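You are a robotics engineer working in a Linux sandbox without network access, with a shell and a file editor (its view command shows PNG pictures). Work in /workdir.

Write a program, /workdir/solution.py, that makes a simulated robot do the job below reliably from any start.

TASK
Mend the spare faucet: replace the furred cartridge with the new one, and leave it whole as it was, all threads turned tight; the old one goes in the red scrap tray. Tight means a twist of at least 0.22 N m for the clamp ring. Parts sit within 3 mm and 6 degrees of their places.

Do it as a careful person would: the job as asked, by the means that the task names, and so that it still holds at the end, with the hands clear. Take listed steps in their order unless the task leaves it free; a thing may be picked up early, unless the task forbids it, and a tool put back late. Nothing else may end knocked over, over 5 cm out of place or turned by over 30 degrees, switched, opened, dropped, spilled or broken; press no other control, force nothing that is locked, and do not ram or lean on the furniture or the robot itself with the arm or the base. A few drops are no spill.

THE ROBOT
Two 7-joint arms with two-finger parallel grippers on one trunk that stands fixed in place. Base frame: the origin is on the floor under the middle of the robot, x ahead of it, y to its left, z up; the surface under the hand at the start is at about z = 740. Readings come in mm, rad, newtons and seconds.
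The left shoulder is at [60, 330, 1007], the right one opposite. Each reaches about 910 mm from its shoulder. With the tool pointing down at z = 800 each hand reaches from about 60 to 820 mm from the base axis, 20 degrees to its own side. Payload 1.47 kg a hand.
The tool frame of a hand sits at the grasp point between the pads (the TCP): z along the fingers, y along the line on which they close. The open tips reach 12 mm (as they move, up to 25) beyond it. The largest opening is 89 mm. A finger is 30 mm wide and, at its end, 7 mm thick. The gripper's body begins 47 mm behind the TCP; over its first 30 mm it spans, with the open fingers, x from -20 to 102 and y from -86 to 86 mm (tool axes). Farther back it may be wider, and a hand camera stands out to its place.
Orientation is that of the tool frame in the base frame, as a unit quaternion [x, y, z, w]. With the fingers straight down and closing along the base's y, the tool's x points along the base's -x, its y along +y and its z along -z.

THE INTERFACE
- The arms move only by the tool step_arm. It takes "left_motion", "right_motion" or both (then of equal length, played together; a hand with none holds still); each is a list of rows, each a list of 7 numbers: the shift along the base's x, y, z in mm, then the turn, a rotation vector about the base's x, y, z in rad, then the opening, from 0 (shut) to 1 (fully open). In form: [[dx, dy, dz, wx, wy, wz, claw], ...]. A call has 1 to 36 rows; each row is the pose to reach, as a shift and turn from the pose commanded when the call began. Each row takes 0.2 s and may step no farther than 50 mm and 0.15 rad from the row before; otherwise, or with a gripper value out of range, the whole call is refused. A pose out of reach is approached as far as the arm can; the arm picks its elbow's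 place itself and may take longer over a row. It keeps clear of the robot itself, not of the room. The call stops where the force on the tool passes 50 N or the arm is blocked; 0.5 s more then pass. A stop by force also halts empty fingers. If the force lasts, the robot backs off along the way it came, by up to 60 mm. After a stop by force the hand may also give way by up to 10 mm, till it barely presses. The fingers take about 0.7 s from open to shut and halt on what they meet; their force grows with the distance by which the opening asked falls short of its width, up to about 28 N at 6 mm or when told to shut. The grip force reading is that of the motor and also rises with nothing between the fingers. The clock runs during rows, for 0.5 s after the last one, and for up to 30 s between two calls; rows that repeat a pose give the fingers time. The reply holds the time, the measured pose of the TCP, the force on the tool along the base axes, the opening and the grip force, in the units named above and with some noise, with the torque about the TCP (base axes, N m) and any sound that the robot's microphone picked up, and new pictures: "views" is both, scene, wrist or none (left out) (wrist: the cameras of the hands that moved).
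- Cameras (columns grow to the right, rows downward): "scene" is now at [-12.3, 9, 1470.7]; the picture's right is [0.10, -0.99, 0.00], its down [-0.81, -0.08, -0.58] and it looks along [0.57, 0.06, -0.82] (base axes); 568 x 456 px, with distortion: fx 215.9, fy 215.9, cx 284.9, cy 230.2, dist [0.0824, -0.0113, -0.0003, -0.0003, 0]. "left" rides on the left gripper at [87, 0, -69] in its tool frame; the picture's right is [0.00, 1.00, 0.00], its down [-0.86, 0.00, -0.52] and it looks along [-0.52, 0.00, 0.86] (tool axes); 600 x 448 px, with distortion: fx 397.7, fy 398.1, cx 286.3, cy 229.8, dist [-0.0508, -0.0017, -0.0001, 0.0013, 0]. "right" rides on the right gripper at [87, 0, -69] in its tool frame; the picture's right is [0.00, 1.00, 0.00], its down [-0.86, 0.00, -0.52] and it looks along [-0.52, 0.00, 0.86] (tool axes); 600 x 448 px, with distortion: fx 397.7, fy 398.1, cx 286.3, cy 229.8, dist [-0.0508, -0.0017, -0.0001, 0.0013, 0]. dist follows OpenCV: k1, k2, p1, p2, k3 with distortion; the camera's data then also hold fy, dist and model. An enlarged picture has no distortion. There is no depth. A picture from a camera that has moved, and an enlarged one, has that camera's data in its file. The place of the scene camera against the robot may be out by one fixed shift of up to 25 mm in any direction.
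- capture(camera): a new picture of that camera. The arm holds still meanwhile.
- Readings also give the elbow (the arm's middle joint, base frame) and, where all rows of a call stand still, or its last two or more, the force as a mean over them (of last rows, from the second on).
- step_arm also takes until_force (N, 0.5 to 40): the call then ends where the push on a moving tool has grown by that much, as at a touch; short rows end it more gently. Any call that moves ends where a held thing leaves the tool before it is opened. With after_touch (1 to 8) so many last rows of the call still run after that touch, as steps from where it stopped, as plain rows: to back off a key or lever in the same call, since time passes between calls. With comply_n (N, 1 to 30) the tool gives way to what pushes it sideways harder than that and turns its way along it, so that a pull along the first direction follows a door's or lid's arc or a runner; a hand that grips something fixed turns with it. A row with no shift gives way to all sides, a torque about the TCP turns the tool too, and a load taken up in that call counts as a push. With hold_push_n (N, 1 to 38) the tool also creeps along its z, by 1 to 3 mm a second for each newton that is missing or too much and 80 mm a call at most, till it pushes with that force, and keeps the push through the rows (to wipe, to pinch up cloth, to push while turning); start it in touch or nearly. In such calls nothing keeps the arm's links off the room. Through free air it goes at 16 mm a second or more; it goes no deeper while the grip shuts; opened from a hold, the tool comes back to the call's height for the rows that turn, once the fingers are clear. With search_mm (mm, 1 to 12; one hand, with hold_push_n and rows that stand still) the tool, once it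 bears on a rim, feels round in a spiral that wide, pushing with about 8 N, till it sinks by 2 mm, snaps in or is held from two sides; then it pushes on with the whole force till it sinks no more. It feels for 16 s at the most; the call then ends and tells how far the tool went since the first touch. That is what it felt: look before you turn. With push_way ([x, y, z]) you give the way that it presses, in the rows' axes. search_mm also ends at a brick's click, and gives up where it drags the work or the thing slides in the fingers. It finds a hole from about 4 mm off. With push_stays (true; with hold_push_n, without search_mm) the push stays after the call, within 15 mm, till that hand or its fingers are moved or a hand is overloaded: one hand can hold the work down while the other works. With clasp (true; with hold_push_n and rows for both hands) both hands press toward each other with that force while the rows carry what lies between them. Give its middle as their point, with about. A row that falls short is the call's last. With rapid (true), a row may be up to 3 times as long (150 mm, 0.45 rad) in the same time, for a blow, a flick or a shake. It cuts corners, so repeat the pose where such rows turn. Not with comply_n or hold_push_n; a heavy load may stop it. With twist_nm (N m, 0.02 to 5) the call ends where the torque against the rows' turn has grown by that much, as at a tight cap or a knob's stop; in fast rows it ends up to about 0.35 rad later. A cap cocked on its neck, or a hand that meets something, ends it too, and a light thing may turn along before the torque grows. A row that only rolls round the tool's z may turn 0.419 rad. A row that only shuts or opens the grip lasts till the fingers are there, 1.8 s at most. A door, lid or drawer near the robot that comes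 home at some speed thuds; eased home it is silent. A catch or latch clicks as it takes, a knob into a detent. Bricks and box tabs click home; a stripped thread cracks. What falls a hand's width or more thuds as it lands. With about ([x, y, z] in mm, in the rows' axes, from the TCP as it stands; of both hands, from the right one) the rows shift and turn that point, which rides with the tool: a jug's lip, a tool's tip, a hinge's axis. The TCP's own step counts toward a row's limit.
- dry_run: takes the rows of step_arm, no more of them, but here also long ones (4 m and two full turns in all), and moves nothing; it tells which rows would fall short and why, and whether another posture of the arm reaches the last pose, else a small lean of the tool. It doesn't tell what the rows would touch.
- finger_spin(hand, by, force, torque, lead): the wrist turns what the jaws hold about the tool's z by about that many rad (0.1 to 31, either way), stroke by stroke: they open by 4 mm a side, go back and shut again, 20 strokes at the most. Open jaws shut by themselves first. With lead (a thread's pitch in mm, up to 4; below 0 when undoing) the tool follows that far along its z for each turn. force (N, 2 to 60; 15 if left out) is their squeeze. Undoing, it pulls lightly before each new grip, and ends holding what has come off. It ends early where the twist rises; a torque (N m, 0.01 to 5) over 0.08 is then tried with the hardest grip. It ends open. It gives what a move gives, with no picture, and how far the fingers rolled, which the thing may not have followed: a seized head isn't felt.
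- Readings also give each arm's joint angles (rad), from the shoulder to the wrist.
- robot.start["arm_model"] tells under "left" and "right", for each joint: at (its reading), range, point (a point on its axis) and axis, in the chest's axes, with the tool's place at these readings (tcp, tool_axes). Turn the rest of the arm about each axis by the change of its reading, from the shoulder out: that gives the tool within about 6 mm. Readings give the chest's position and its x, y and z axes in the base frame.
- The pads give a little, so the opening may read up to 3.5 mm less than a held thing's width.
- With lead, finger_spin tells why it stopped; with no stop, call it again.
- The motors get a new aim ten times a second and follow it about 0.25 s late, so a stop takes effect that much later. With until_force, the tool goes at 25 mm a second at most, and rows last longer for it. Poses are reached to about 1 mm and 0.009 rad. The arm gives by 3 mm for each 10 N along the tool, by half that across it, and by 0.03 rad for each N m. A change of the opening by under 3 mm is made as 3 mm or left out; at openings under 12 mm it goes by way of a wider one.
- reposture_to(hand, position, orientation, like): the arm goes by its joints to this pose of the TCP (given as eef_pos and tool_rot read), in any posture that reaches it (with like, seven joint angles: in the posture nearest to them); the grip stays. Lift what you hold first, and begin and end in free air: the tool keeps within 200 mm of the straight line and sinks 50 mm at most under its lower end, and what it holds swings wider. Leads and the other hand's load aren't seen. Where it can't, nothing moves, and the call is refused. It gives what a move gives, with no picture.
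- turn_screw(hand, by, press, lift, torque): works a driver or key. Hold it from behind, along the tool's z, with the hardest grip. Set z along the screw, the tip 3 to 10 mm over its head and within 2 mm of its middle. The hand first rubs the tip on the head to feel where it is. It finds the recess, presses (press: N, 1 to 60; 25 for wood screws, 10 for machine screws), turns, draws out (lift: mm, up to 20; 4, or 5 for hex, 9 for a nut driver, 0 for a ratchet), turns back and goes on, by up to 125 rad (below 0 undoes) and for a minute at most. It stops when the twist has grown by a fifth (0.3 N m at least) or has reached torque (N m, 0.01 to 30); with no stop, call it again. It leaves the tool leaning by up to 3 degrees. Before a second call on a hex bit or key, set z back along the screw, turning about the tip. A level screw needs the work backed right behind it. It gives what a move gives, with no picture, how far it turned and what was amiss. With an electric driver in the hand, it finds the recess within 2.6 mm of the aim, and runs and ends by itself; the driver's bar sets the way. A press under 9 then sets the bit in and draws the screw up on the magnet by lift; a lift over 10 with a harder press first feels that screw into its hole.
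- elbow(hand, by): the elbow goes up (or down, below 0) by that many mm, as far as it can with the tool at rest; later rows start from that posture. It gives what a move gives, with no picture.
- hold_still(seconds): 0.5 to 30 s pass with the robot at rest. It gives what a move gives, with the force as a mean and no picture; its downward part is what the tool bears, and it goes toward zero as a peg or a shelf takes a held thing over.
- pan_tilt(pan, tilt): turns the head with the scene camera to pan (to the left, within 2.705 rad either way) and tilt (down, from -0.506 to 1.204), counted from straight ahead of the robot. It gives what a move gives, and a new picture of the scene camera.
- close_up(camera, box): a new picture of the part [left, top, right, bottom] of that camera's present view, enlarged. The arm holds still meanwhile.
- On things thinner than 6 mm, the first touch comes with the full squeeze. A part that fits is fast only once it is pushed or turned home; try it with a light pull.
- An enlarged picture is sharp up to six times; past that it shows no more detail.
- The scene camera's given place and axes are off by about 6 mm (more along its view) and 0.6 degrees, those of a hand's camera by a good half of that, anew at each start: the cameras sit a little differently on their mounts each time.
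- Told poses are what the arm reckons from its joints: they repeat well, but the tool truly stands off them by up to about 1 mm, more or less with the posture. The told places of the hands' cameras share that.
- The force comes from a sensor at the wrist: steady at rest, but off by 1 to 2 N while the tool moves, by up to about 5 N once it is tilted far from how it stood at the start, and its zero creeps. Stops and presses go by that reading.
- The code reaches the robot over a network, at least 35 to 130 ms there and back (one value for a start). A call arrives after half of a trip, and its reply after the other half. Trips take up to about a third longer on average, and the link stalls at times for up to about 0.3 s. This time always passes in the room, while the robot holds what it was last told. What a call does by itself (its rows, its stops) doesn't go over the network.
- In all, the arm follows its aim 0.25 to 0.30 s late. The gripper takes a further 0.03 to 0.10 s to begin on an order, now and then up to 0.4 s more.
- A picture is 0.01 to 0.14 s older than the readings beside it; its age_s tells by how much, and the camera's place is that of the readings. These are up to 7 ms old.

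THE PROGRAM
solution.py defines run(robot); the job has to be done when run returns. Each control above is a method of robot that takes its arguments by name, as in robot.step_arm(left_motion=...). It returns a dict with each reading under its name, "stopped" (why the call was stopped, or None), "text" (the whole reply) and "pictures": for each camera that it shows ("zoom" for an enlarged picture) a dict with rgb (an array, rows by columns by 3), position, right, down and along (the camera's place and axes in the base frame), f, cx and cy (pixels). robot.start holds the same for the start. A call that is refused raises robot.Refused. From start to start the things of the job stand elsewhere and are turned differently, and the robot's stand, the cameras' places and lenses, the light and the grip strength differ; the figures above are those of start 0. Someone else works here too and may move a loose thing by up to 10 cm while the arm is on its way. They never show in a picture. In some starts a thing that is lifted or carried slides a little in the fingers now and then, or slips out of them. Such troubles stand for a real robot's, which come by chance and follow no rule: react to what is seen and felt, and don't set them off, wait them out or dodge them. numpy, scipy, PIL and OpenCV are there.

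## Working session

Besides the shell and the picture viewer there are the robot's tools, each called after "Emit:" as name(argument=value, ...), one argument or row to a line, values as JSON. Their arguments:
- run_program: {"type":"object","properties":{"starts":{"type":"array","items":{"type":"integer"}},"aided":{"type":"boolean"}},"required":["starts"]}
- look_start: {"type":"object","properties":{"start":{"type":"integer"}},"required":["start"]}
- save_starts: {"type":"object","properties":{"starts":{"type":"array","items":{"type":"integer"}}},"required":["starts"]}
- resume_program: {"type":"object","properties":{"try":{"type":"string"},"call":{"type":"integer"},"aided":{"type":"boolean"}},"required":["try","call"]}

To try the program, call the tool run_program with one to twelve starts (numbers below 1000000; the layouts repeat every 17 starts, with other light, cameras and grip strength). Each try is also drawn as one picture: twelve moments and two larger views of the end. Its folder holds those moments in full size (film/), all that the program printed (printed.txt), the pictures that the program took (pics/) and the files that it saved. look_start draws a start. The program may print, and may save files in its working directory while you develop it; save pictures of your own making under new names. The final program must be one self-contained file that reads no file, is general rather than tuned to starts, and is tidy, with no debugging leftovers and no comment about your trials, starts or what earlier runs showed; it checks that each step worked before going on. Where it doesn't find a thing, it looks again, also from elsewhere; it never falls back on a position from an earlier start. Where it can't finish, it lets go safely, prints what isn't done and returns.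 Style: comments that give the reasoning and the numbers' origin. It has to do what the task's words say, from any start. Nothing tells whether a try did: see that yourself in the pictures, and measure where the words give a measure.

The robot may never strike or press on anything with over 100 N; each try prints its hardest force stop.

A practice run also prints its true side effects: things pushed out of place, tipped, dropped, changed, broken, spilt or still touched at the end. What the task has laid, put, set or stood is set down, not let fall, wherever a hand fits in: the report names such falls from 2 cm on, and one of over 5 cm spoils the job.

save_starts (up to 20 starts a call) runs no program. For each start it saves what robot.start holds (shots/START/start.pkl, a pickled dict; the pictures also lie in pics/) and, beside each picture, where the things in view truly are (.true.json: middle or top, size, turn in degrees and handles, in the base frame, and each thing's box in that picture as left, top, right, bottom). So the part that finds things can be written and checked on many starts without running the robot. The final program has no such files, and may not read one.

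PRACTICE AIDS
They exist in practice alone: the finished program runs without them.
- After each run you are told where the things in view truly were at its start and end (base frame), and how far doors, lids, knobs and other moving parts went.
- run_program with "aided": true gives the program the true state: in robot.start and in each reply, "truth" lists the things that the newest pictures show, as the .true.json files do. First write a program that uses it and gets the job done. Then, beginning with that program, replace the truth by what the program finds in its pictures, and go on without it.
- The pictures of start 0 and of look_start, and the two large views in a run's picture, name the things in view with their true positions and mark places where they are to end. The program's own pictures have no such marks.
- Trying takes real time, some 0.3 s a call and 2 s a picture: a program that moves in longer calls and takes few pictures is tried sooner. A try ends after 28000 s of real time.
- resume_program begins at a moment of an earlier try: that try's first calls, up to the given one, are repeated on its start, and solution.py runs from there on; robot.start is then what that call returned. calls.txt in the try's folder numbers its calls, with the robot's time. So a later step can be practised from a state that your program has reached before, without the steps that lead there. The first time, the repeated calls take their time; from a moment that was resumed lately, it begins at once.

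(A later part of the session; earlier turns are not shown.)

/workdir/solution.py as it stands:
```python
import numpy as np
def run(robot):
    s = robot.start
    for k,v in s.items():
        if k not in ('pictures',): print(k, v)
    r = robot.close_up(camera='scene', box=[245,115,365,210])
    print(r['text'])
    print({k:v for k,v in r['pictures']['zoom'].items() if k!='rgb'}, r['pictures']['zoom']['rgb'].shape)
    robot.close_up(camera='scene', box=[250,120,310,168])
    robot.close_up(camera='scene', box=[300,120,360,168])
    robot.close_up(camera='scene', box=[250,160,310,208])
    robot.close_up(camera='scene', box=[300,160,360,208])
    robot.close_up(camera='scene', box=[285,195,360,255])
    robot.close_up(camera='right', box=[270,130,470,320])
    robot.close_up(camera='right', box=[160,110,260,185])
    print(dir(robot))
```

View /workdir/dev/ov0.png

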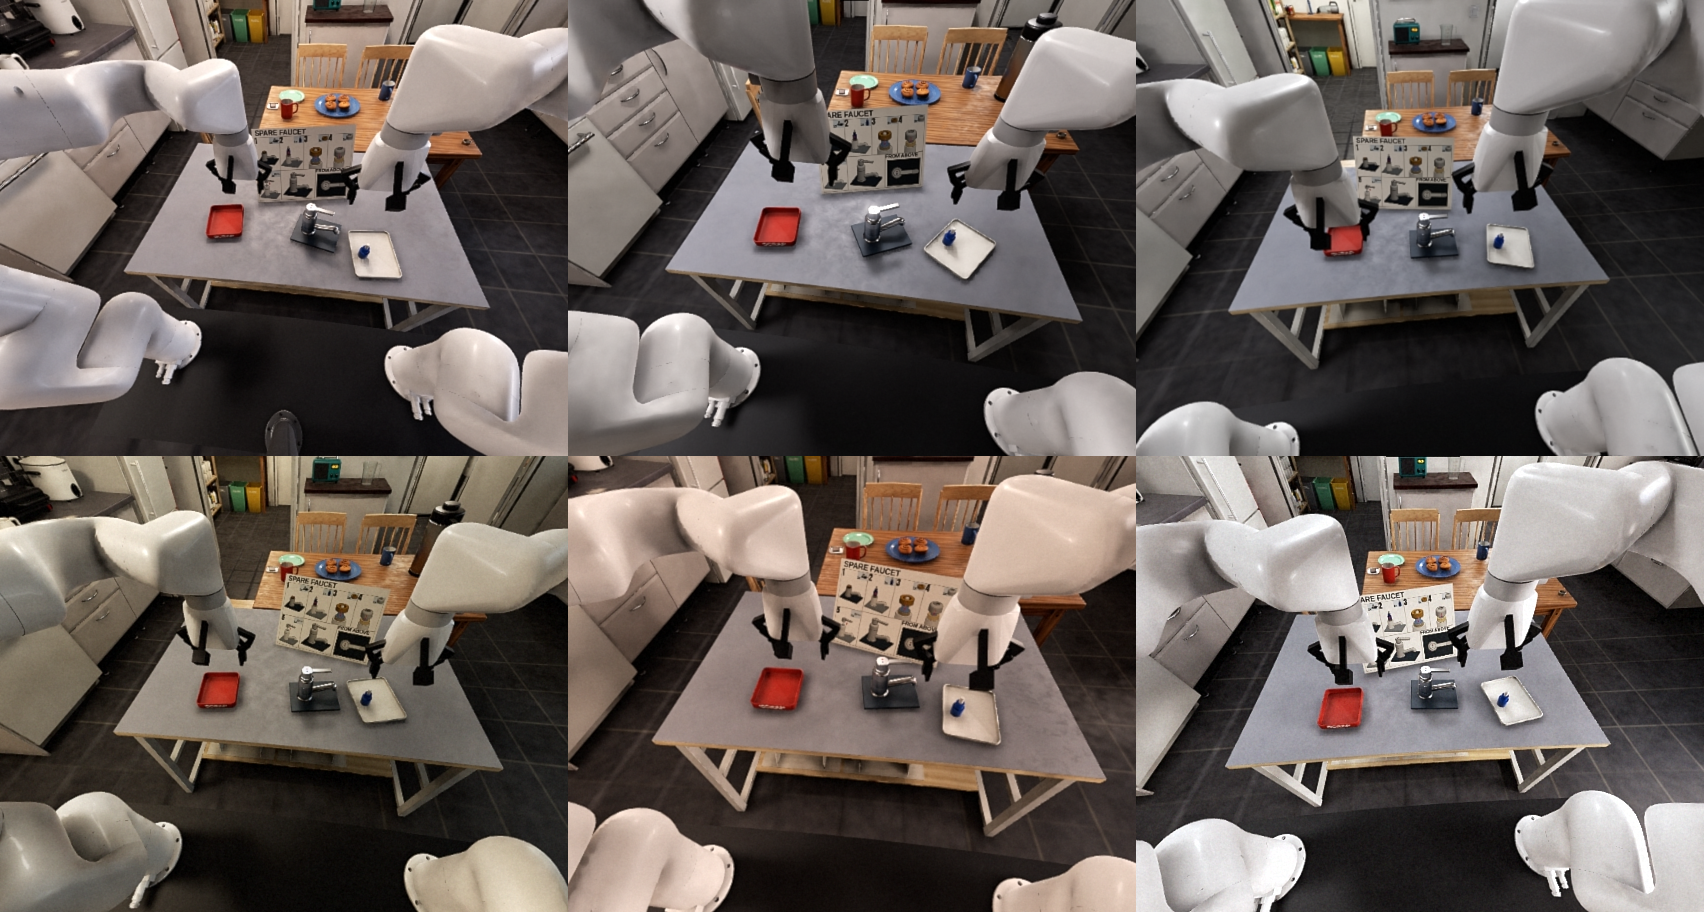

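View /workdir/dev/ov6.png

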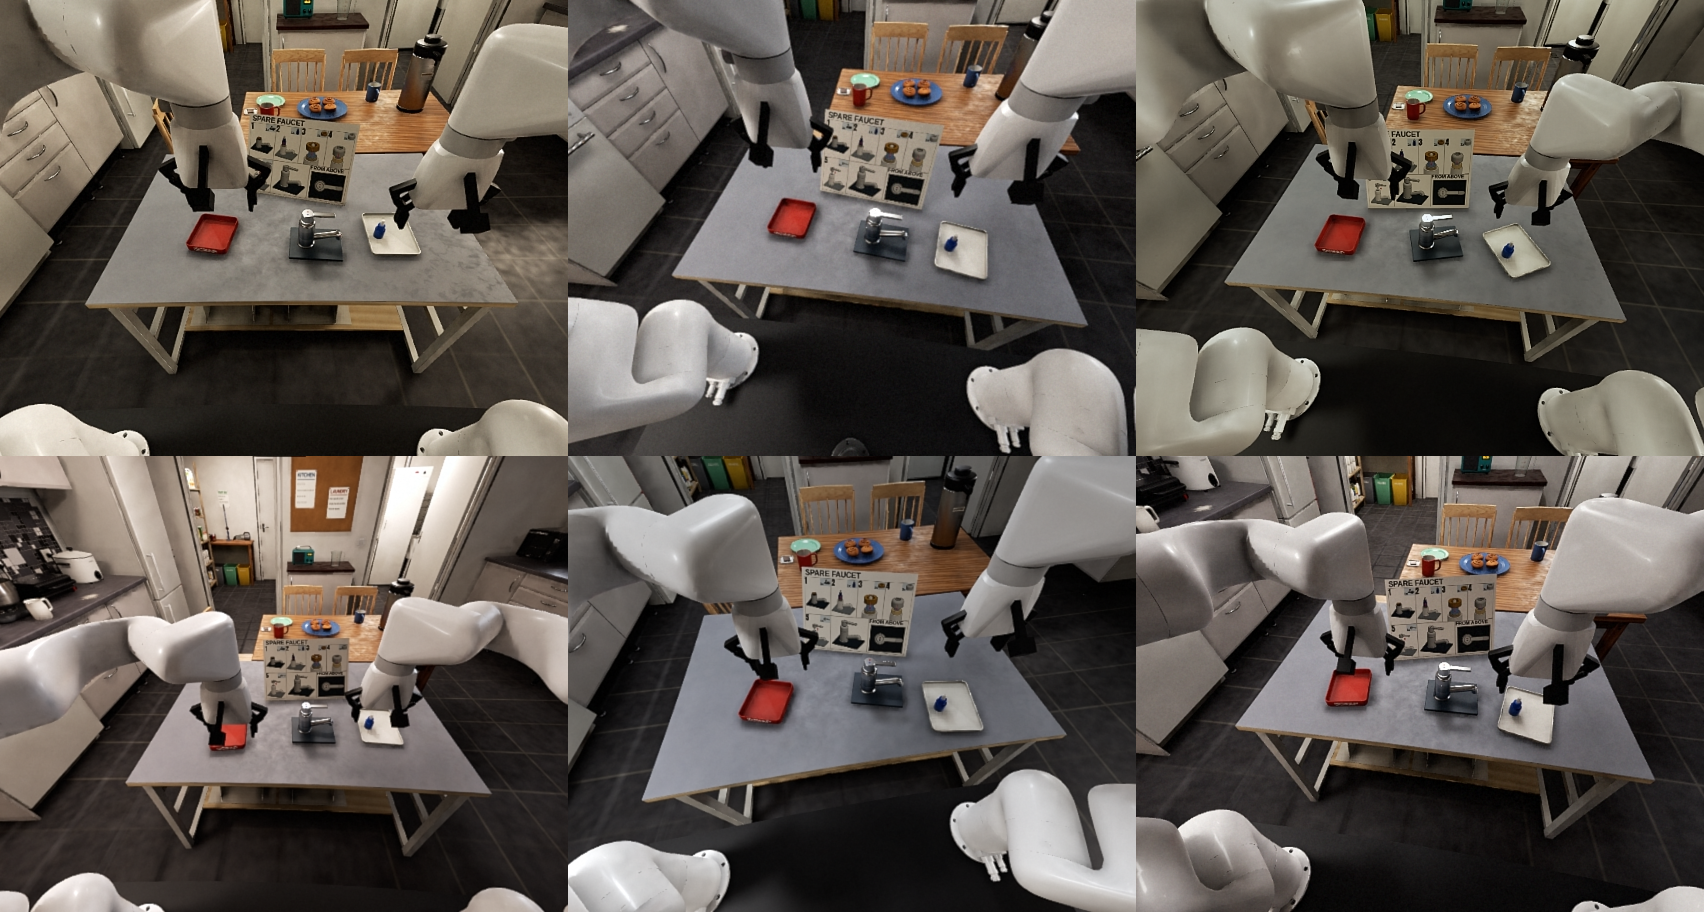

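View /workdir/dev/ov12.png

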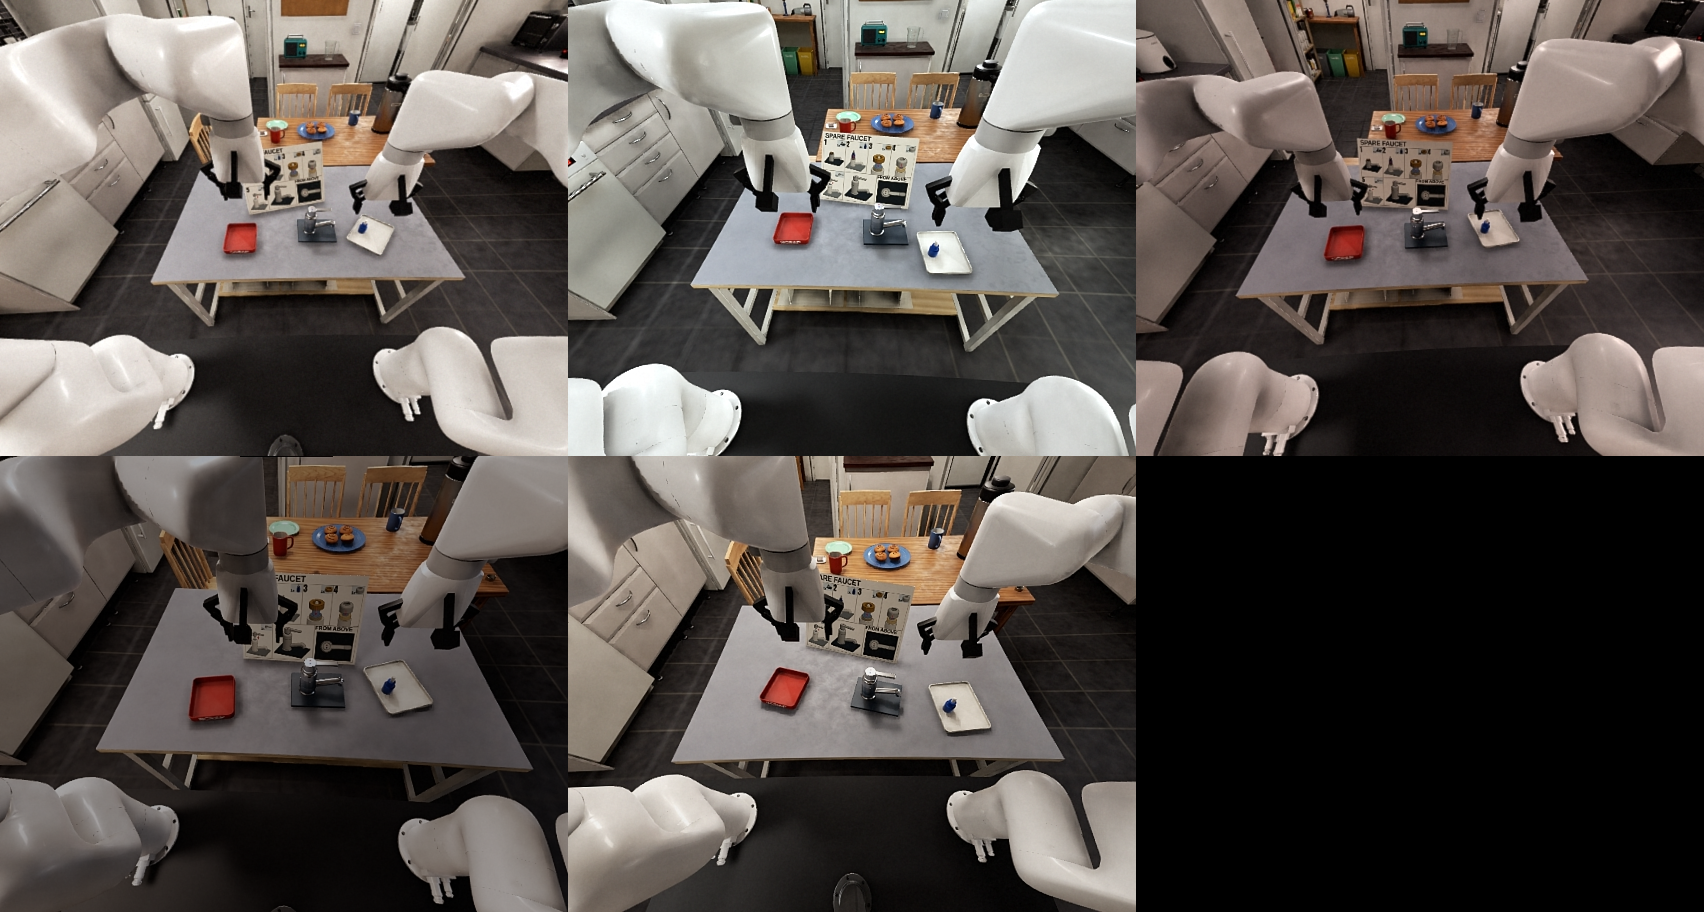

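```bash
cd /workdir; cat > dev/mont.py <<'EOF'
import sys, cv2, numpy as np
out=sys.argv[1]; cols=int(sys.argv[2]); fs=sys.argv[3:]
W,H=600,448
g=[]
for f in fs:
    i=cv2.imread(f); s=min(W/i.shape[1],H/i.shape[0])
    if abs(s-1)>0.06: i=cv2.resize(i,None,fx=s,fy=s,interpolation=cv2.INTER_AREA)
    c=np.zeros((H,W,3),np.uint8); i=i[:H,:W]; c[:i.shape[0],:i.shape[1]]=i
    cv2.putText(c,f.split('/')[-1][:-4],(4,16),cv2.FONT_HERSHEY_SIMPLEX,0.5,(0,255,255),1)
    g.append(c)
while len(g)%cols: g.append(g[0]*0)
cv2.imwrite(out,np.vstack([np.hstack(g[k:k+cols]) for k in range(0,len(g),cols)]))
EOF
python3 dev/mont.py dev/m.png 2 runs/001_start0/pics/00[2-5]_zoom.png
```

```text
(no output)
```

View /workdir/dev/m.png

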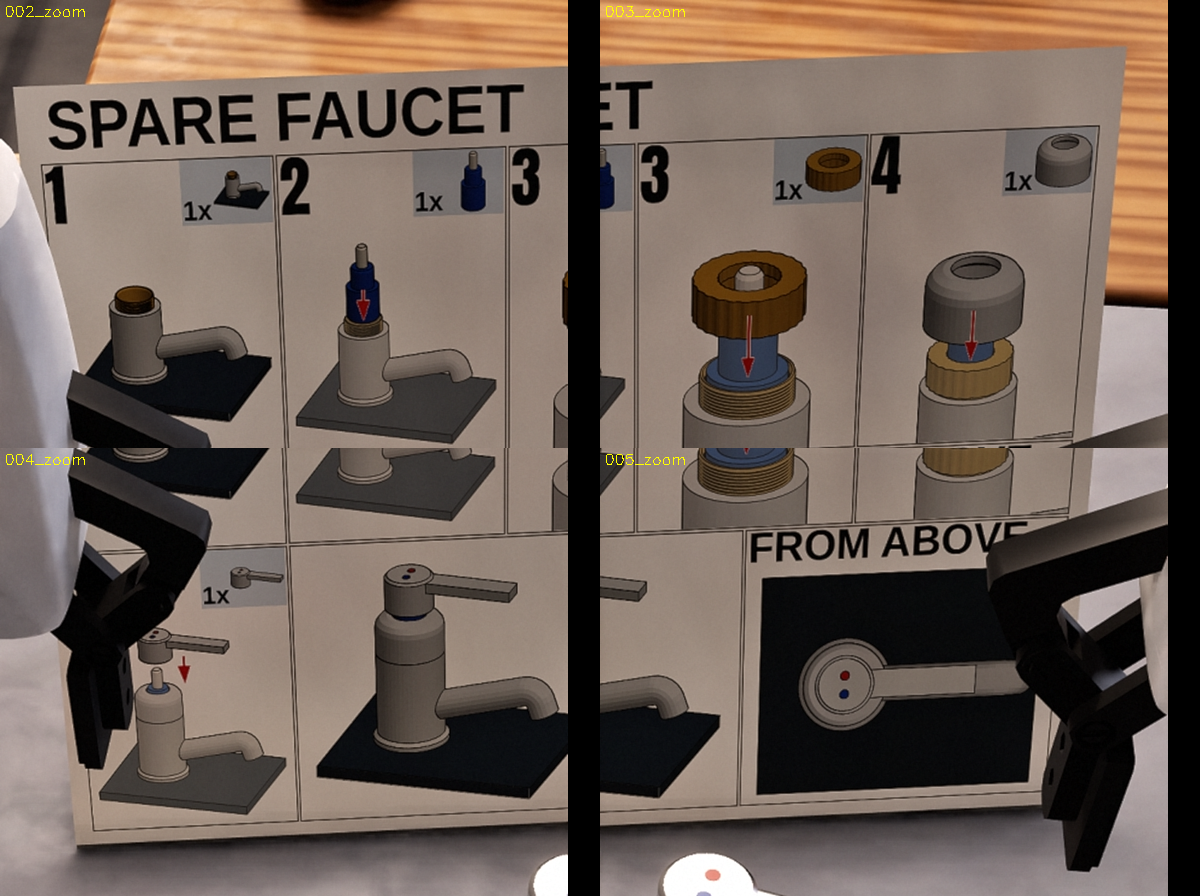

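```bash
cd /workdir; cat > dev/lib0.py <<'EOF'
import numpy as np, cv2
from scipy.spatial.transform import Rotation as Rot
np.set_printoptions(precision=2, suppress=True, linewidth=160)
DOWN = np.diag([-1.0, 1.0, -1.0])
def rz(a): return Rot.from_rotvec([0,0,a]).as_matrix()
def pose(heading, lean=0.0):
    return rz(heading) @ Rot.from_rotvec([0,-lean,0]).as_matrix() @ DOWN
class Rig:
    def __init__(s, robot):
        s.robot=robot; s.now=robot.start; s.truth={}; s.note(robot.start)
    def note(s, r):
        for t in r.get('truth',[]) or []: s.truth[t['name']]=t
        if 'left_eef_pos' in r: s.now=r
        return r
class Hand:
    def __init__(s, rig, side):
        s.rig=rig; s.side=side; s.claw=1.0 if s.width>85 or rig.now[side+'_grip_force']<3 and False else (0.0 if rig.now[side+'_grip_force']>8 else min(1,s.width/89))
    @property
    def p(s): return np.array(s.rig.now[s.side+'_eef_pos'],float)
    @property
    def R(s): return Rot.from_quat(s.rig.now[s.side+'_tool_rot']).as_matrix()
    @property
    def width(s): return s.rig.now[s.side+'_gripper_width']
    @property
    def force(s): return np.array(s.rig.now[s.side+'_ft_force'])
    def show(s, tag=''):
        n=s.rig.now; R=s.R
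        extra=[l for l in n['text'].split('\n') if not l.startswith(('left_','right_','time','chest','head','truth'))]
        print(f"{tag:14s} t={n['time']:.1f} {s.side[0]} p={s.p} hd={np.degrees(np.arctan2(-R[0,1],R[1,1])):.1f} z={R[:2,2]*57.3} F={s.force} T={n[s.side+'_torque']} w={s.width} g={n[s.side+'_grip_force']} q7={n[s.side+'_joint angles'][6]} stop={n['stopped']} {extra}")
    def rows(s, rows, **kw):
        r=s.rig.note(s.rig.robot.step_arm(**{s.side+'_motion':[[float(v) for v in row] for row in rows]}, **kw))
        s.claw=rows[-1][6]
        return r
    def go(s, p=None, R=None, claw=None, step=40, astep=0.14, hold=0, **kw):
        d=np.zeros(3) if p is None else np.array(p,float)-s.p
        w=np.zeros(3) if R is None else Rot.from_matrix(R@s.R.T).as_rotvec()
        return s.by(d,w,claw,step,astep,hold,**kw)
    def by(s,d,w=(0,0,0),claw=None,step=40,astep=0.14,hold=0,**kw):
        d=np.array(d,float); w=np.array(w,float)
        c=s.claw if claw is None else claw
        n=max(1,int(np.ceil(max(np.linalg.norm(d)/step,np.linalg.norm(w)/astep))))
        rows=[[*(d*k/n),*(w*k/n),c] for k in range(1,n+1)]
        rows+= [rows[-1]]*hold
        return s.rows(rows,**kw)
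    def grip(s, claw, n=3):
        return s.rows([[0,0,0,0,0,0,claw]]*n)
    def snap(s):
        return s.rig.note(s.rig.robot.capture(camera=s.side))['pictures'][s.side]
    def zoom(s, X, half):
        R=s.R; c=s.p+R@np.array([87,0,-69.]); al=R@np.array([-.517,0,.856]); dn=R@np.array([-.856,0,-.517]); rt=R[:,1]
        v=np.array(X)-c; z=v@al; u0=286.3+397.7*(v@rt)/z; v0=229.8+398*(v@dn)/z; h=half*398/z
        box=[max(0,u0-h*4/3),max(0,v0-h),min(600,u0+h*4/3),min(448,v0+h)]
        return s.rig.note(s.rig.robot.close_up(camera=s.side,box=[int(round(b)) for b in box]))['pictures']['zoom']
EOF
cat > dev/e1.py <<'EOF'
def run(robot):
    g=Rig(robot); r=Hand(g,'right'); l=Hand(g,'left')
    P=np.array(g.truth['dome cover']['centre'],float); yaw=np.radians(g.truth['spare faucet']['yaw'])
    # fingertip calibration on the table
    l.go([380,200,800],pose(0)); l.show('above')
    for w in (89,70,54,46,38,26,12,0):
        l.grip(w/89,4); 
        l.go([380,200,772],pose(0)); l.by([0,0,-25],step=1,until_force=3); l.show(f'touch {w}')
        g.note(robot.hold_still(seconds=0.5)); l.show('  still')
        l.by([0,0,25])
    l.go([380,200,900],claw=1)
    l.go([P[0]-60,P[1]+170,900],pose(-1.2,0.6)); l.show('side')
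    l.snap(); l.zoom([P[0],P[1],860],60)
    r.go([P[0],P[1],1000],pose(yaw)); r.show('over'); r.snap()
    r.go([P[0],P[1],930],pose(yaw)); r.show('over'); r.snap()
    r.go([P[0],P[1],891],pose(yaw),step=15); r.show('at'); r.snap()
    r.grip(0,5); r.show('grip'); r.snap(); l.zoom([P[0],P[1],860],60)
    for k in range(12):
        r.by([0,0,2]); r.show('pull')
    r.by([0,0,20]); r.show('up'); l.zoom([P[0],P[1],880],60); r.snap()
    print(g.truth)
EOF
cat dev/lib0.py dev/e1.py > solution.py
```

```text
(no output)
```

Emit:
run_program(
  starts=[0],
  aided=true,
)

```text
start 0: the program ran to its end; ended at 90 s after 69 calls; force stops 0; side effects: spare lever is still touched; picture: runs/003_start0/film.png
truly, at the start (base frame, mm): spare faucet middle [504.0, -70.0, 790.0], turned -104.0 degrees; new cartridge middle [416.0, -246.0, 783.0], turned -85.0 degrees; dome cover middle [513.0, -36.0, 844.0], turned -104.0 degrees; faucet lever middle [504.0, -68.0, 878.0], turned -104.0 degrees; scrap tray top [521.0, 313.0, 744.0], turned -81.0 degrees; red scrap tray middle [521.0, 313.0, 755.0], turned -81.0 degrees; white parts tray middle [429.0, -285.0, 747.0], turned -85.0 degrees; faucet leaflet middle [777.0, 7.0, 873.0], turned -81.0 degrees
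truly, at the end (base frame, mm): spare faucet middle [504.0, -70.0, 790.0], turned -104.0 degrees; new cartridge middle [416.0, -246.0, 783.0], turned -85.0 degrees; clamp ring middle [513.0, -36.0, 838.0], turned -104.0 degrees; dome cover middle [513.0, -36.0, 844.0], turned -104.0 degrees; faucet lever middle [505.0, -68.0, 923.0], turned -104.0 degrees; furred cartridge middle [513.0, -36.0, 845.0], turned -104.0 degrees; red scrap tray middle [521.0, 313.0, 755.0], turned -81.0 degrees; faucet leaflet middle [777.0, 7.0, 873.0], turned -81.0 degrees; white parts tray middle [429.0, -285.0, 747.0], turned -85.0 degrees
op=None ["right joints allow a turn about the tool's z of: [4.363, -2.269]"]
pull           t=87.5 r p=[513.8 -36.1 911.7] hd=-103.8 z=[-0.07  0.09] F=[-0.1 -0.2 -0.8] T=[0.04, -0.01, 0.0] w=37.4 g=28.3 q7=-0.85 stop=None ["right joints allow a turn about the tool's z of: [4.363, -2.269]"]
pull           t=88.4 r p=[513.8 -36.2 913.7] hd=-103.8 z=[-0.07  0.09] F=[ 0.  -0.3 -0.7] T=[0.05, 0.0, -0.01] w=37.4 g=28.3 q7=-0.848 stop=None ["right joints allow a turn about the tool's z of: [4.363, -2.269]"]
pull           t=89.3 r p=[513.8 -36.2 915.3] hd=-103.8 z=[-0.07  0.09] F=[ 0.1 -0.4 -0.9] T=[0.07, 0.01, -0.01] w=37.4 g=28.0 q7=-0.848 stop=None ["right joints allow a turn about the tool's z of: [4.363, -2.269]"]
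up             t=90.1 r p=[512.9 -36.7 934.6] hd=-103.8 z=[-0.16  0.02] F=[ 0.  -0.5 -0.9] T=[0.08, 0.0, -0.01] w=37.4 g=28.0 q7=-0.84 stop=None ["right joints allow a turn about the tool's z of: [4.363, -2.269]"]
{'spare faucet': {'name': 'spare faucet', 'centre': [504.0, -70.0, 790.0], 'size': [180.0, 140.0, 100.0], 'yaw': -104.0, 'tilt': 0, 'foot_top_z': [740.0, 840.0]}, 'new cartridge': {'name': 'new cartridge', 'centre': [416.0, -246.0, 783.0], 'size': [35.0, 35.0, 78.0], 'yaw': -85.0, 'tilt': 0, 'foot_top_z': [744.0, 822.0]}, 'dome cover': {'name': 'dome cover', 'centre': [513.0, -36.0, 844.0], 'size': [54.0, 54.0, 31.0], 'yaw': -104.0, 'tilt': 0, 'foot_top_z': [828.0, 859.0]}, 'faucet lever': {'name': 'faucet lever', 'centre': [505.0, -68.0, 922.0], 'size': [104.0, 38.0, 28.0], 'yaw': -105.0, 'tilt': 0, 'foot_top_z': [908.0, 937.0]}, 'scrap tray': {'name': 'scrap tray', 'top': [521.0, 313.0, 744.0], 'size': [134.0, 154.0], 'yaw': -81.0}, 'red scrap tray': {'name': 'red scrap tray', 'centre': [521.0, 313.0, 755.0], 'size': [140.0, 160.0, 30.0], 'yaw': -81.0, 'tilt': 0, 'foot_top_z': [740.0, 770.0]}, 'white parts tray': {'name': 'white parts tray', 'centre': [429.0, -285.0, 747.0], 'size': [160.0, 200.0, 14.0], 'yaw': -85.0, 'tilt': 0, 'foot_top_z': [740.0, 754.0]}, 'faucet leaflet': {'name': 'faucet leaflet', 'centre': [777.0, 7.0, 873.0], 'size': [420.0, 193.0, 265.0], 'yaw': -81.0, 'tilt': 0, 'foot_top_z': [740.0, 1005.0]}, 'furred cartridge': {'name': 'furred cartridge', 'centre': [513.0, -36.0, 845.0], 'size': [35.0, 35.0, 78.0], 'yaw': -104.0, 'tilt': 0, 'foot_top_z': [806.0, 884.0]}, 'clamp ring': {'name': 'clamp ring', 'centre': [513.0, -36.0, 838.0], 'size': [47.0, 47.0, 16.0], 'yaw': -104.0, 'tilt': 0, 'foot_top_z': [830.0, 846.0]}}
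```

```bash
cd /workdir; d=$(ls -d runs/* | tail -1); cat $d/printed.txt | cut -c1-330; ls $d/pics | grep png
```

```text
above          t=2.0 l p=[379.7 200.6 800.6] hd=-0.0 z=[-0.23  0.  ] F=[0.3 0.  0.2] T=[0.0, 0.05, 0.0] w=88.9 g=0.1 q7=-2.513 stop=None ["left joints allow a turn about the tool's z of: [1.047, -5.76]"]
touch 89       t=9.5 l p=[379.8 200.2 752.2] hd=-0.0 z=[0. 0.] F=[ 0.3 -0.4  0.2] T=[0.05, 0.04, -0.01] w=88.9 g=0.0 q7=-3.0 stop=stopped in row 21 (left hand): the force on the tool changed by as much as was asked; the commanded pose now lies on the row's line, as far along as the tool got ["left joints allow a turn about the t
  still        t=10.7 l p=[379.8 200.3 752.2] hd=-0.0 z=[0. 0.] F=[ 0.3 -0.2  0.3] T=[0.03, 0.03, 0.01] w=88.9 g=0.6 q7=-3.002 stop=None []
touch 70       t=18.0 l p=[379.7 200.1 758.7] hd=-0.0 z=[0. 0.] F=[0.4 0.  0.4] T=[0.0, 0.02, 0.0] w=70.0 g=0.5 q7=-2.946 stop=stopped in row 16 (left hand): the force on the tool changed by as much as was asked; the commanded pose now lies on the row's line, as far along as the tool got ["left joints allow a turn about the tool
  still        t=19.1 l p=[379.7 200.1 758.7] hd=-0.0 z=[0. 0.] F=[0.3 0.  0.5] T=[0.0, 0.02, 0.01] w=70.0 g=0.1 q7=-2.946 stop=None []
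touch 54       t=25.6 l p=[379.9 200.6 762.3] hd=-0.0 z=[0. 0.] F=[0.2 0.2 0.5] T=[0.01, 0.0, -0.01] w=53.9 g=0.4 q7=-2.92 stop=stopped in row 12 (left hand): the force on the tool changed by as much as was asked; the commanded pose now lies on the row's line, as far along as the tool got ["left joints allow a turn about the too
  still        t=26.7 l p=[379.9 200.6 762.2] hd=-0.0 z=[0. 0.] F=[0.2 0.1 0.5] T=[0.01, -0.02, 0.0] w=53.9 g=0.2 q7=-2.918 stop=None []
touch 46       t=33.2 l p=[379.5 199.6 763.4] hd=-0.0 z=[0. 0.] F=[ 0.1 -0.1  0.3] T=[0.01, 0.01, 0.0] w=45.8 g=0.0 q7=-2.916 stop=stopped in row 11 (left hand): the force on the tool changed by as much as was asked; the commanded pose now lies on the row's line, as far along as the tool got ["left joints allow a turn about the 
  still        t=34.3 l p=[379.5 199.5 763.4] hd=-0.0 z=[0. 0.] F=[ 0.1 -0.2  0.5] T=[0.0, 0.02, 0.0] w=45.8 g=0.1 q7=-2.918 stop=None []
touch 38       t=40.5 l p=[380.5 200.3 764.5] hd=0.1 z=[-0.    0.34] F=[-0.1  0.1  0. ] T=[-0.01, -0.02, 0.0] w=38.1 g=0.0 q7=-2.92 stop=stopped in row 11 (left hand): the force on the tool changed by as much as was asked; the commanded pose now lies on the row's line, as far along as the tool got ["left joints allow a turn abou
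  still        t=41.6 l p=[380.5 200.3 764.5] hd=-0.0 z=[0.   0.34] F=[-0.2  0.1  0.4] T=[-0.02, -0.01, 0.0] w=38.1 g=0.0 q7=-2.92 stop=None []
touch 26       t=47.6 l p=[380.2 200.3 765. ] hd=0.1 z=[ 0.11 -0.23] F=[0.3 0.  0.4] T=[0.03, 0.01, -0.01] w=25.9 g=0.3 q7=-2.93 stop=stopped in row 9 (left hand): the force on the tool changed by as much as was asked; the commanded pose now lies on the row's line, as far along as the tool got ["left joints allow a turn about th
  still        t=48.7 l p=[380.1 200.2 765. ] hd=-0.0 z=[ 0.11 -0.23] F=[ 0.4 -0.1  0.5] T=[0.03, 0.02, 0.0] w=25.9 g=0.2 q7=-2.93 stop=None []
touch 12       t=54.9 l p=[380.  200.9 765.3] hd=-0.1 z=[-0.11  0.23] F=[ 0.1 -0.1  0.1] T=[0.0, 0.0, 0.01] w=11.9 g=0.1 q7=-2.925 stop=stopped in row 8 (left hand): the force on the tool changed by as much as was asked; the commanded pose now lies on the row's line, as far along as the tool got ["left joints allow a turn about 
  still        t=56.0 l p=[380.1 200.8 765.3] hd=-0.1 z=[-0.11  0.23] F=[0.1 0.  0.1] T=[0.0, 0.01, 0.01] w=11.9 g=0.1 q7=-2.927 stop=None []
touch 0        t=62.3 l p=[380.2 199.9 764.3] hd=-0.1 z=[-0.11  0.23] F=[ 0.1 -0.6  0.2] T=[0.03, 0.01, 0.0] w=0.0 g=22.8 q7=-2.929 stop=stopped in row 10 (left hand): the force on the tool changed by as much as was asked; the commanded pose now lies on the row's line, as far along as the tool got ["left joints allow a turn abou
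  still        t=63.4 l p=[380.1 200.  764.3] hd=-0.1 z=[-0.11  0.23] F=[ 0.3 -0.3  0.3] T=[0.03, 0.0, 0.01] w=0.0 g=22.6 q7=-2.929 stop=None []
side           t=68.5 l p=[448.7 138.8 899.1] hd=-63.9 z=[ 12.28 -27.7 ] F=[ 0.4 -1.8  1. ] T=[0.3, 0.08, 0.03] w=88.9 g=0.0 q7=-3.06 stop=None ['left hand out of reach, approached as far as the arm can: row 10 (row 10: joint 7 at its end (1 is at the shoulder); short by 7.0 mm and 0.087 rad)', "left joints allow a turn about th
over           t=72.0 r p=[512.8 -35.9 999.9] hd=-104.1 z=[ 0.16 -0.02] F=[ 0.2 -0.2  0.3] T=[0.02, 0.04, -0.01] w=88.9 g=0.0 q7=-0.808 stop=None ["right joints allow a turn about the tool's z of: [4.363, -2.269]"]
over           t=73.4 r p=[512.5 -36.  929.6] hd=-103.9 z=[-0.16  0.02] F=[-0.3 -0.2  0. ] T=[0.03, -0.04, 0.0] w=88.9 g=0.1 q7=-0.843 stop=None ["right joints allow a turn about the tool's z of: [4.363, -2.269]"]
at             t=74.8 r p=[513.4 -36.  891.8] hd=-103.8 z=[-0.16  0.02] F=[ 0.  -0.4  0.1] T=[0.06, -0.01, -0.01] w=88.9 g=0.0 q7=-0.859 stop=None ["right joints allow a turn about the tool's z of: [4.363, -2.269]"]
grip           t=77.0 r p=[512.5 -36.2 891.4] hd=-103.8 z=[-0.16  0.02] F=[-2.9 -1.2  1.1] T=[0.07, -0.01, -0.02] w=37.4 g=27.9 q7=-0.859 stop=None ["right joints allow a turn about the tool's z of: [4.363, -2.269]"]
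pull           t=78.2 r p=[512.5 -36.2 891.4] hd=-103.8 z=[-0.16  0.02] F=[-2.2 -0.3 -3.6] T=[0.09, -0.04, -0.02] w=37.4 g=27.4 q7=-0.859 stop=None ["right joints allow a turn about the tool's z of: [4.363, -2.269]"]
pull           t=79.0 r p=[513.  -36.  896.8] hd=-103.8 z=[-0.14  0.18] F=[-4.5 -1.2 -1.5] T=[0.05, 0.07, -0.01] w=37.4 g=27.9 q7=-0.859 stop=None ["right joints allow a turn about the tool's z of: [4.363, -2.269]", 'heard: pop']
pull           t=79.9 r p=[512.9 -35.9 898. ] hd=-103.9 z=[-0.14  0.18] F=[-3.4 -1.1 -2. ] T=[0.03, 0.03, -0.01] w=37.4 g=27.7 q7=-0.855 stop=None ["right joints allow a turn about the tool's z of: [4.363, -2.269]"]
pull           t=80.7 r p=[512.9 -35.8 899. ] hd=-103.8 z=[-0.32  0.04] F=[-5.  -1.6 -2.3] T=[0.03, 0.05, -0.01] w=37.4 g=28.0 q7=-0.857 stop=None ["right joints allow a turn about the tool's z of: [4.363, -2.269]"]
pull           t=81.6 r p=[513.2 -35.8 901.6] hd=-104.0 z=[-0.14  0.18] F=[-3.8 -1.5 -1.4] T=[0.04, 0.06, -0.01] w=37.4 g=27.7 q7=-0.853 stop=None ["right joints allow a turn about the tool's z of: [4.363, -2.269]"]
pull           t=82.5 r p=[513.  -35.9 903.1] hd=-104.0 z=[-0.32  0.04] F=[-4.5 -1.3 -2.2] T=[0.03, 0.08, -0.01] w=37.4 g=27.7 q7=-0.855 stop=None ["right joints allow a turn about the tool's z of: [4.363, -2.269]"]
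pull           t=83.3 r p=[513.1 -35.9 905.5] hd=-104.0 z=[-0.14  0.18] F=[-3.2 -1.1 -1.5] T=[0.02, 0.07, -0.01] w=37.4 g=27.4 q7=-0.852 stop=None ["right joints allow a turn about the tool's z of: [4.363, -2.269]"]
pull           t=85.0 r p=[513.2 -35.8 907.5] hd=-103.8 z=[-0.16  0.02] F=[-1.9 -1.2  3.1] T=[0.02, 0.08, 0.0] w=37.4 g=27.7 q7=-0.852 stop=None ["right joints allow a turn about the tool's z of: [4.363, -2.269]"]
pull           t=86.6 r p=[513.8 -36.1 909.8] hd=-103.8 z=[-0.16  0.02] F=[-0.1 -0.2 -0.8] T=[0.03, -0.02, -0.01] w=37.4 g=27.8 q7=-0.85 stop=None ["right joints allow a turn about the tool's z of: [4.363, -2.269]"]
pull           t=87.5 r p=[513.8 -36.1 911.7] hd=-103.8 z=[-0.07  0.09] F=[-0.1 -0.2 -0.8] T=[0.04, -0.01, 0.0] w=37.4 g=28.3 q7=-0.85 stop=None ["right joints allow a turn about the tool's z of: [4.363, -2.269]"]
pull           t=88.4 r p=[513.8 -36.2 913.7] hd=-103.8 z=[-0.07  0.09] F=[ 0.  -0.3 -0.7] T=[0.05, 0.0, -0.01] w=37.4 g=28.3 q7=-0.848 stop=None ["right joints allow a turn about the tool's z of: [4.363, -2.269]"]
pull           t=89.3 r p=[513.8 -36.2 915.3] hd=-103.8 z=[-0.07  0.09] F=[ 0.1 -0.4 -0.9] T=[0.07, 0.01, -0.01] w=37.4 g=28.0 q7=-0.848 stop=None ["right joints allow a turn about the tool's z of: [4.363, -2.269]"]
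up             t=90.1 r p=[512.9 -36.7 934.6] hd=-103.8 z=[-0.16  0.02] F=[ 0.  -0.5 -0.9] T=[0.08, 0.0, -0.01] w=37.4 g=28.0 q7=-0.84 stop=None ["right joints allow a turn about the tool's z of: [4.363, -2.269]"]
{'spare faucet': {'name': 'spare faucet', 'centre': [504.0, -70.0, 790.0], 'size': [180.0, 140.0, 100.0], 'yaw': -104.0, 'tilt': 0, 'foot_top_z': [740.0, 840.0]}, 'new cartridge': {'name': 'new cartridge', 'centre': [416.0, -246.0, 783.0], 'size': [35.0, 35.0, 78.0], 'yaw': -85.0, 'tilt': 0, 'foot_top_z': [744.0, 822.0]}, 'dome 
000_left.png
000_right.png
000_scene.png
053_left.png
054_zoom.png
057_right.png
059_right.png
061_right.png
064_right.png
065_zoom.png
081_zoom.png
082_right.png
```

```bash
cd /workdir; d=runs/003_start0/pics; python3 dev/mont.py dev/m.png 3 $d/054_zoom.png $d/057_right.png $d/059_right.png $d/064_right.png $d/081_zoom.png $d/082_right.png; ls runs
```

```text
001_start0
003_start0
```

View /workdir/dev/m.png

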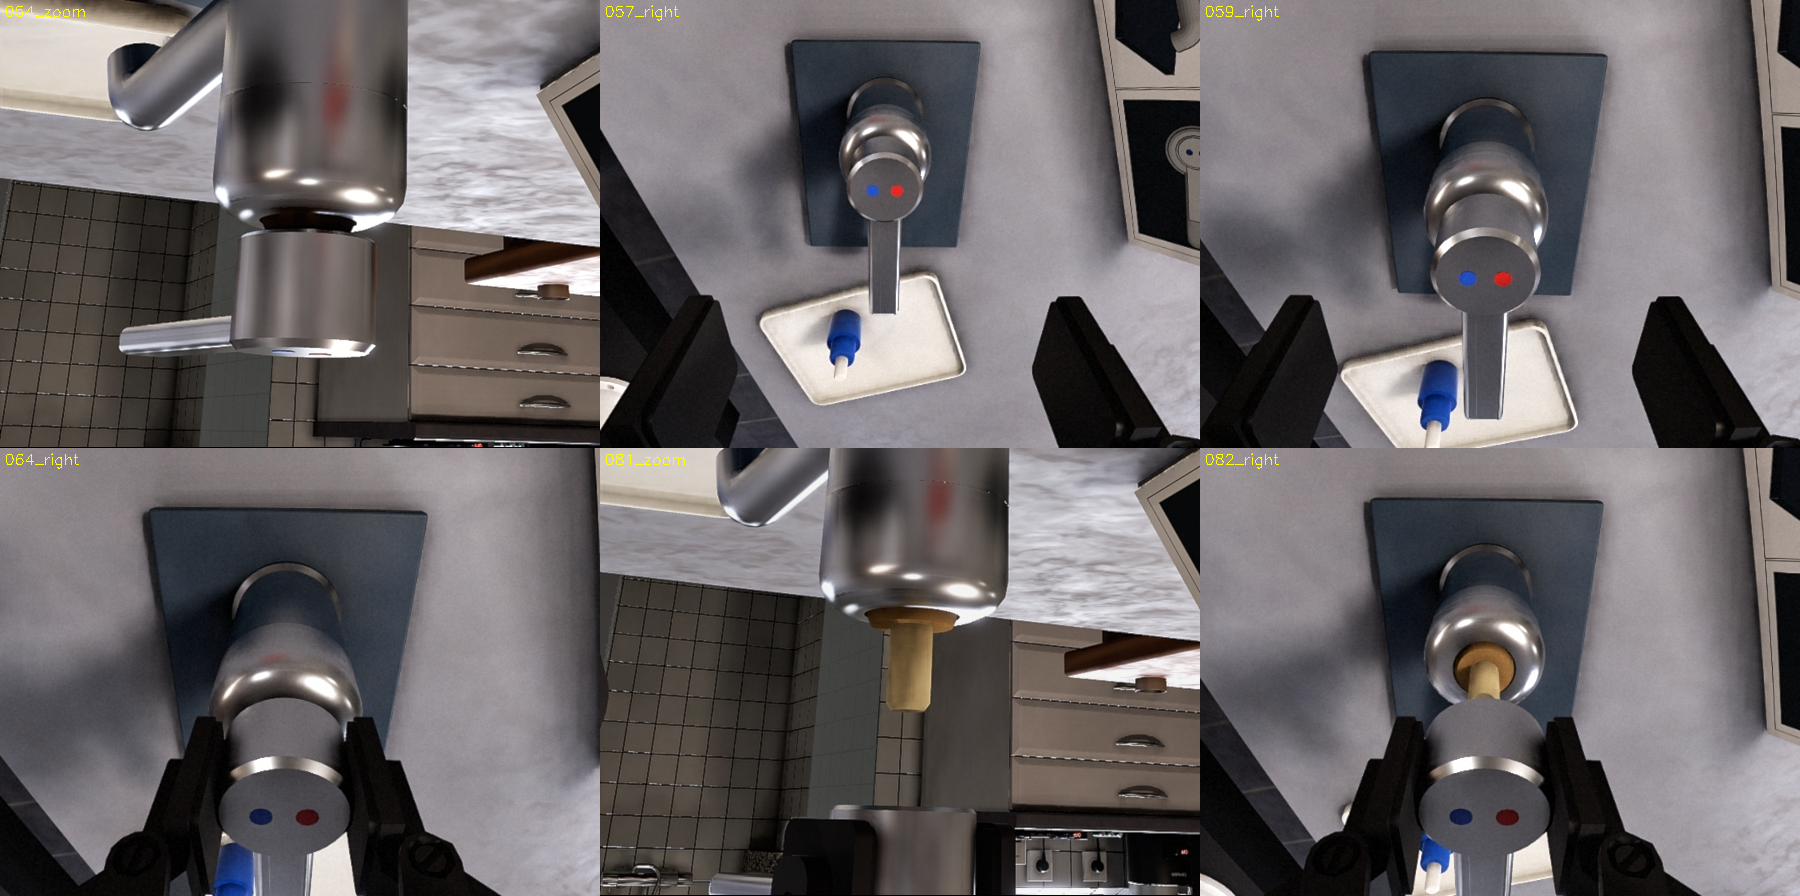

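```bash
cd /workdir; cat > dev/top.py <<'EOF'
import json, pickle, numpy as np, cv2
def project(pic,X):
    v=X-pic['position']; x=v@pic['right']; y=v@pic['down']; z=v@pic['along']
    z=np.where(z>1,z,1e-3); x=x/z; y=y/z
    if 'dist' in pic:
        k1,k2,p1,p2,k3=pic['dist']; r2=x*x+y*y; f=1+k1*r2+k2*r2**2+k3*r2**3
        x,y=x*f+2*p1*x*y+p2*(r2+2*x*x), y*f+p1*(r2+2*y*y)+2*p2*x*y
    return np.stack([pic['f']*x+pic['cx'],pic.get('fy',pic['f'])*y+pic['cy']],-1)
g=[]
for s in range(17):
    d=pickle.load(open(f'shots/{s}/start.pkl','rb'))
    pic=d['pictures']['scene']
    xs=np.arange(1050,150,-4.); ys=np.arange(750,-850,-4.)
    X=np.stack(np.broadcast_arrays(xs[:,None],ys[None,:],740.),-1)
    uv=project(pic,X).astype(np.float32)
    im=cv2.remap(pic['rgb'][:,:,::-1].copy(),uv[...,0],uv[...,1],cv2.INTER_LINEAR)
    for x in range(200,1050,100): cv2.line(im,(0,(1050-x)//4),(10,(1050-x)//4),(0,255,255),1)
    cv2.circle(im,((750+330)//4,(1050-60)//4),712//4,(0,255,0),1)
    cv2.circle(im,((750-330)//4,(1050-60)//4),712//4,(255,255,0),1)
    cv2.putText(im,str(s),(14,14),0,0.5,(0,255,255))
    g.append(im)
while len(g)%4: g.append(g[0]*0)
cv2.imwrite('dev/m.png',np.vstack([np.hstack(g[k:k+4]) for k in range(0,len(g),4)]))
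EOF
python3 dev/top.py
```

```text
(no output)
```

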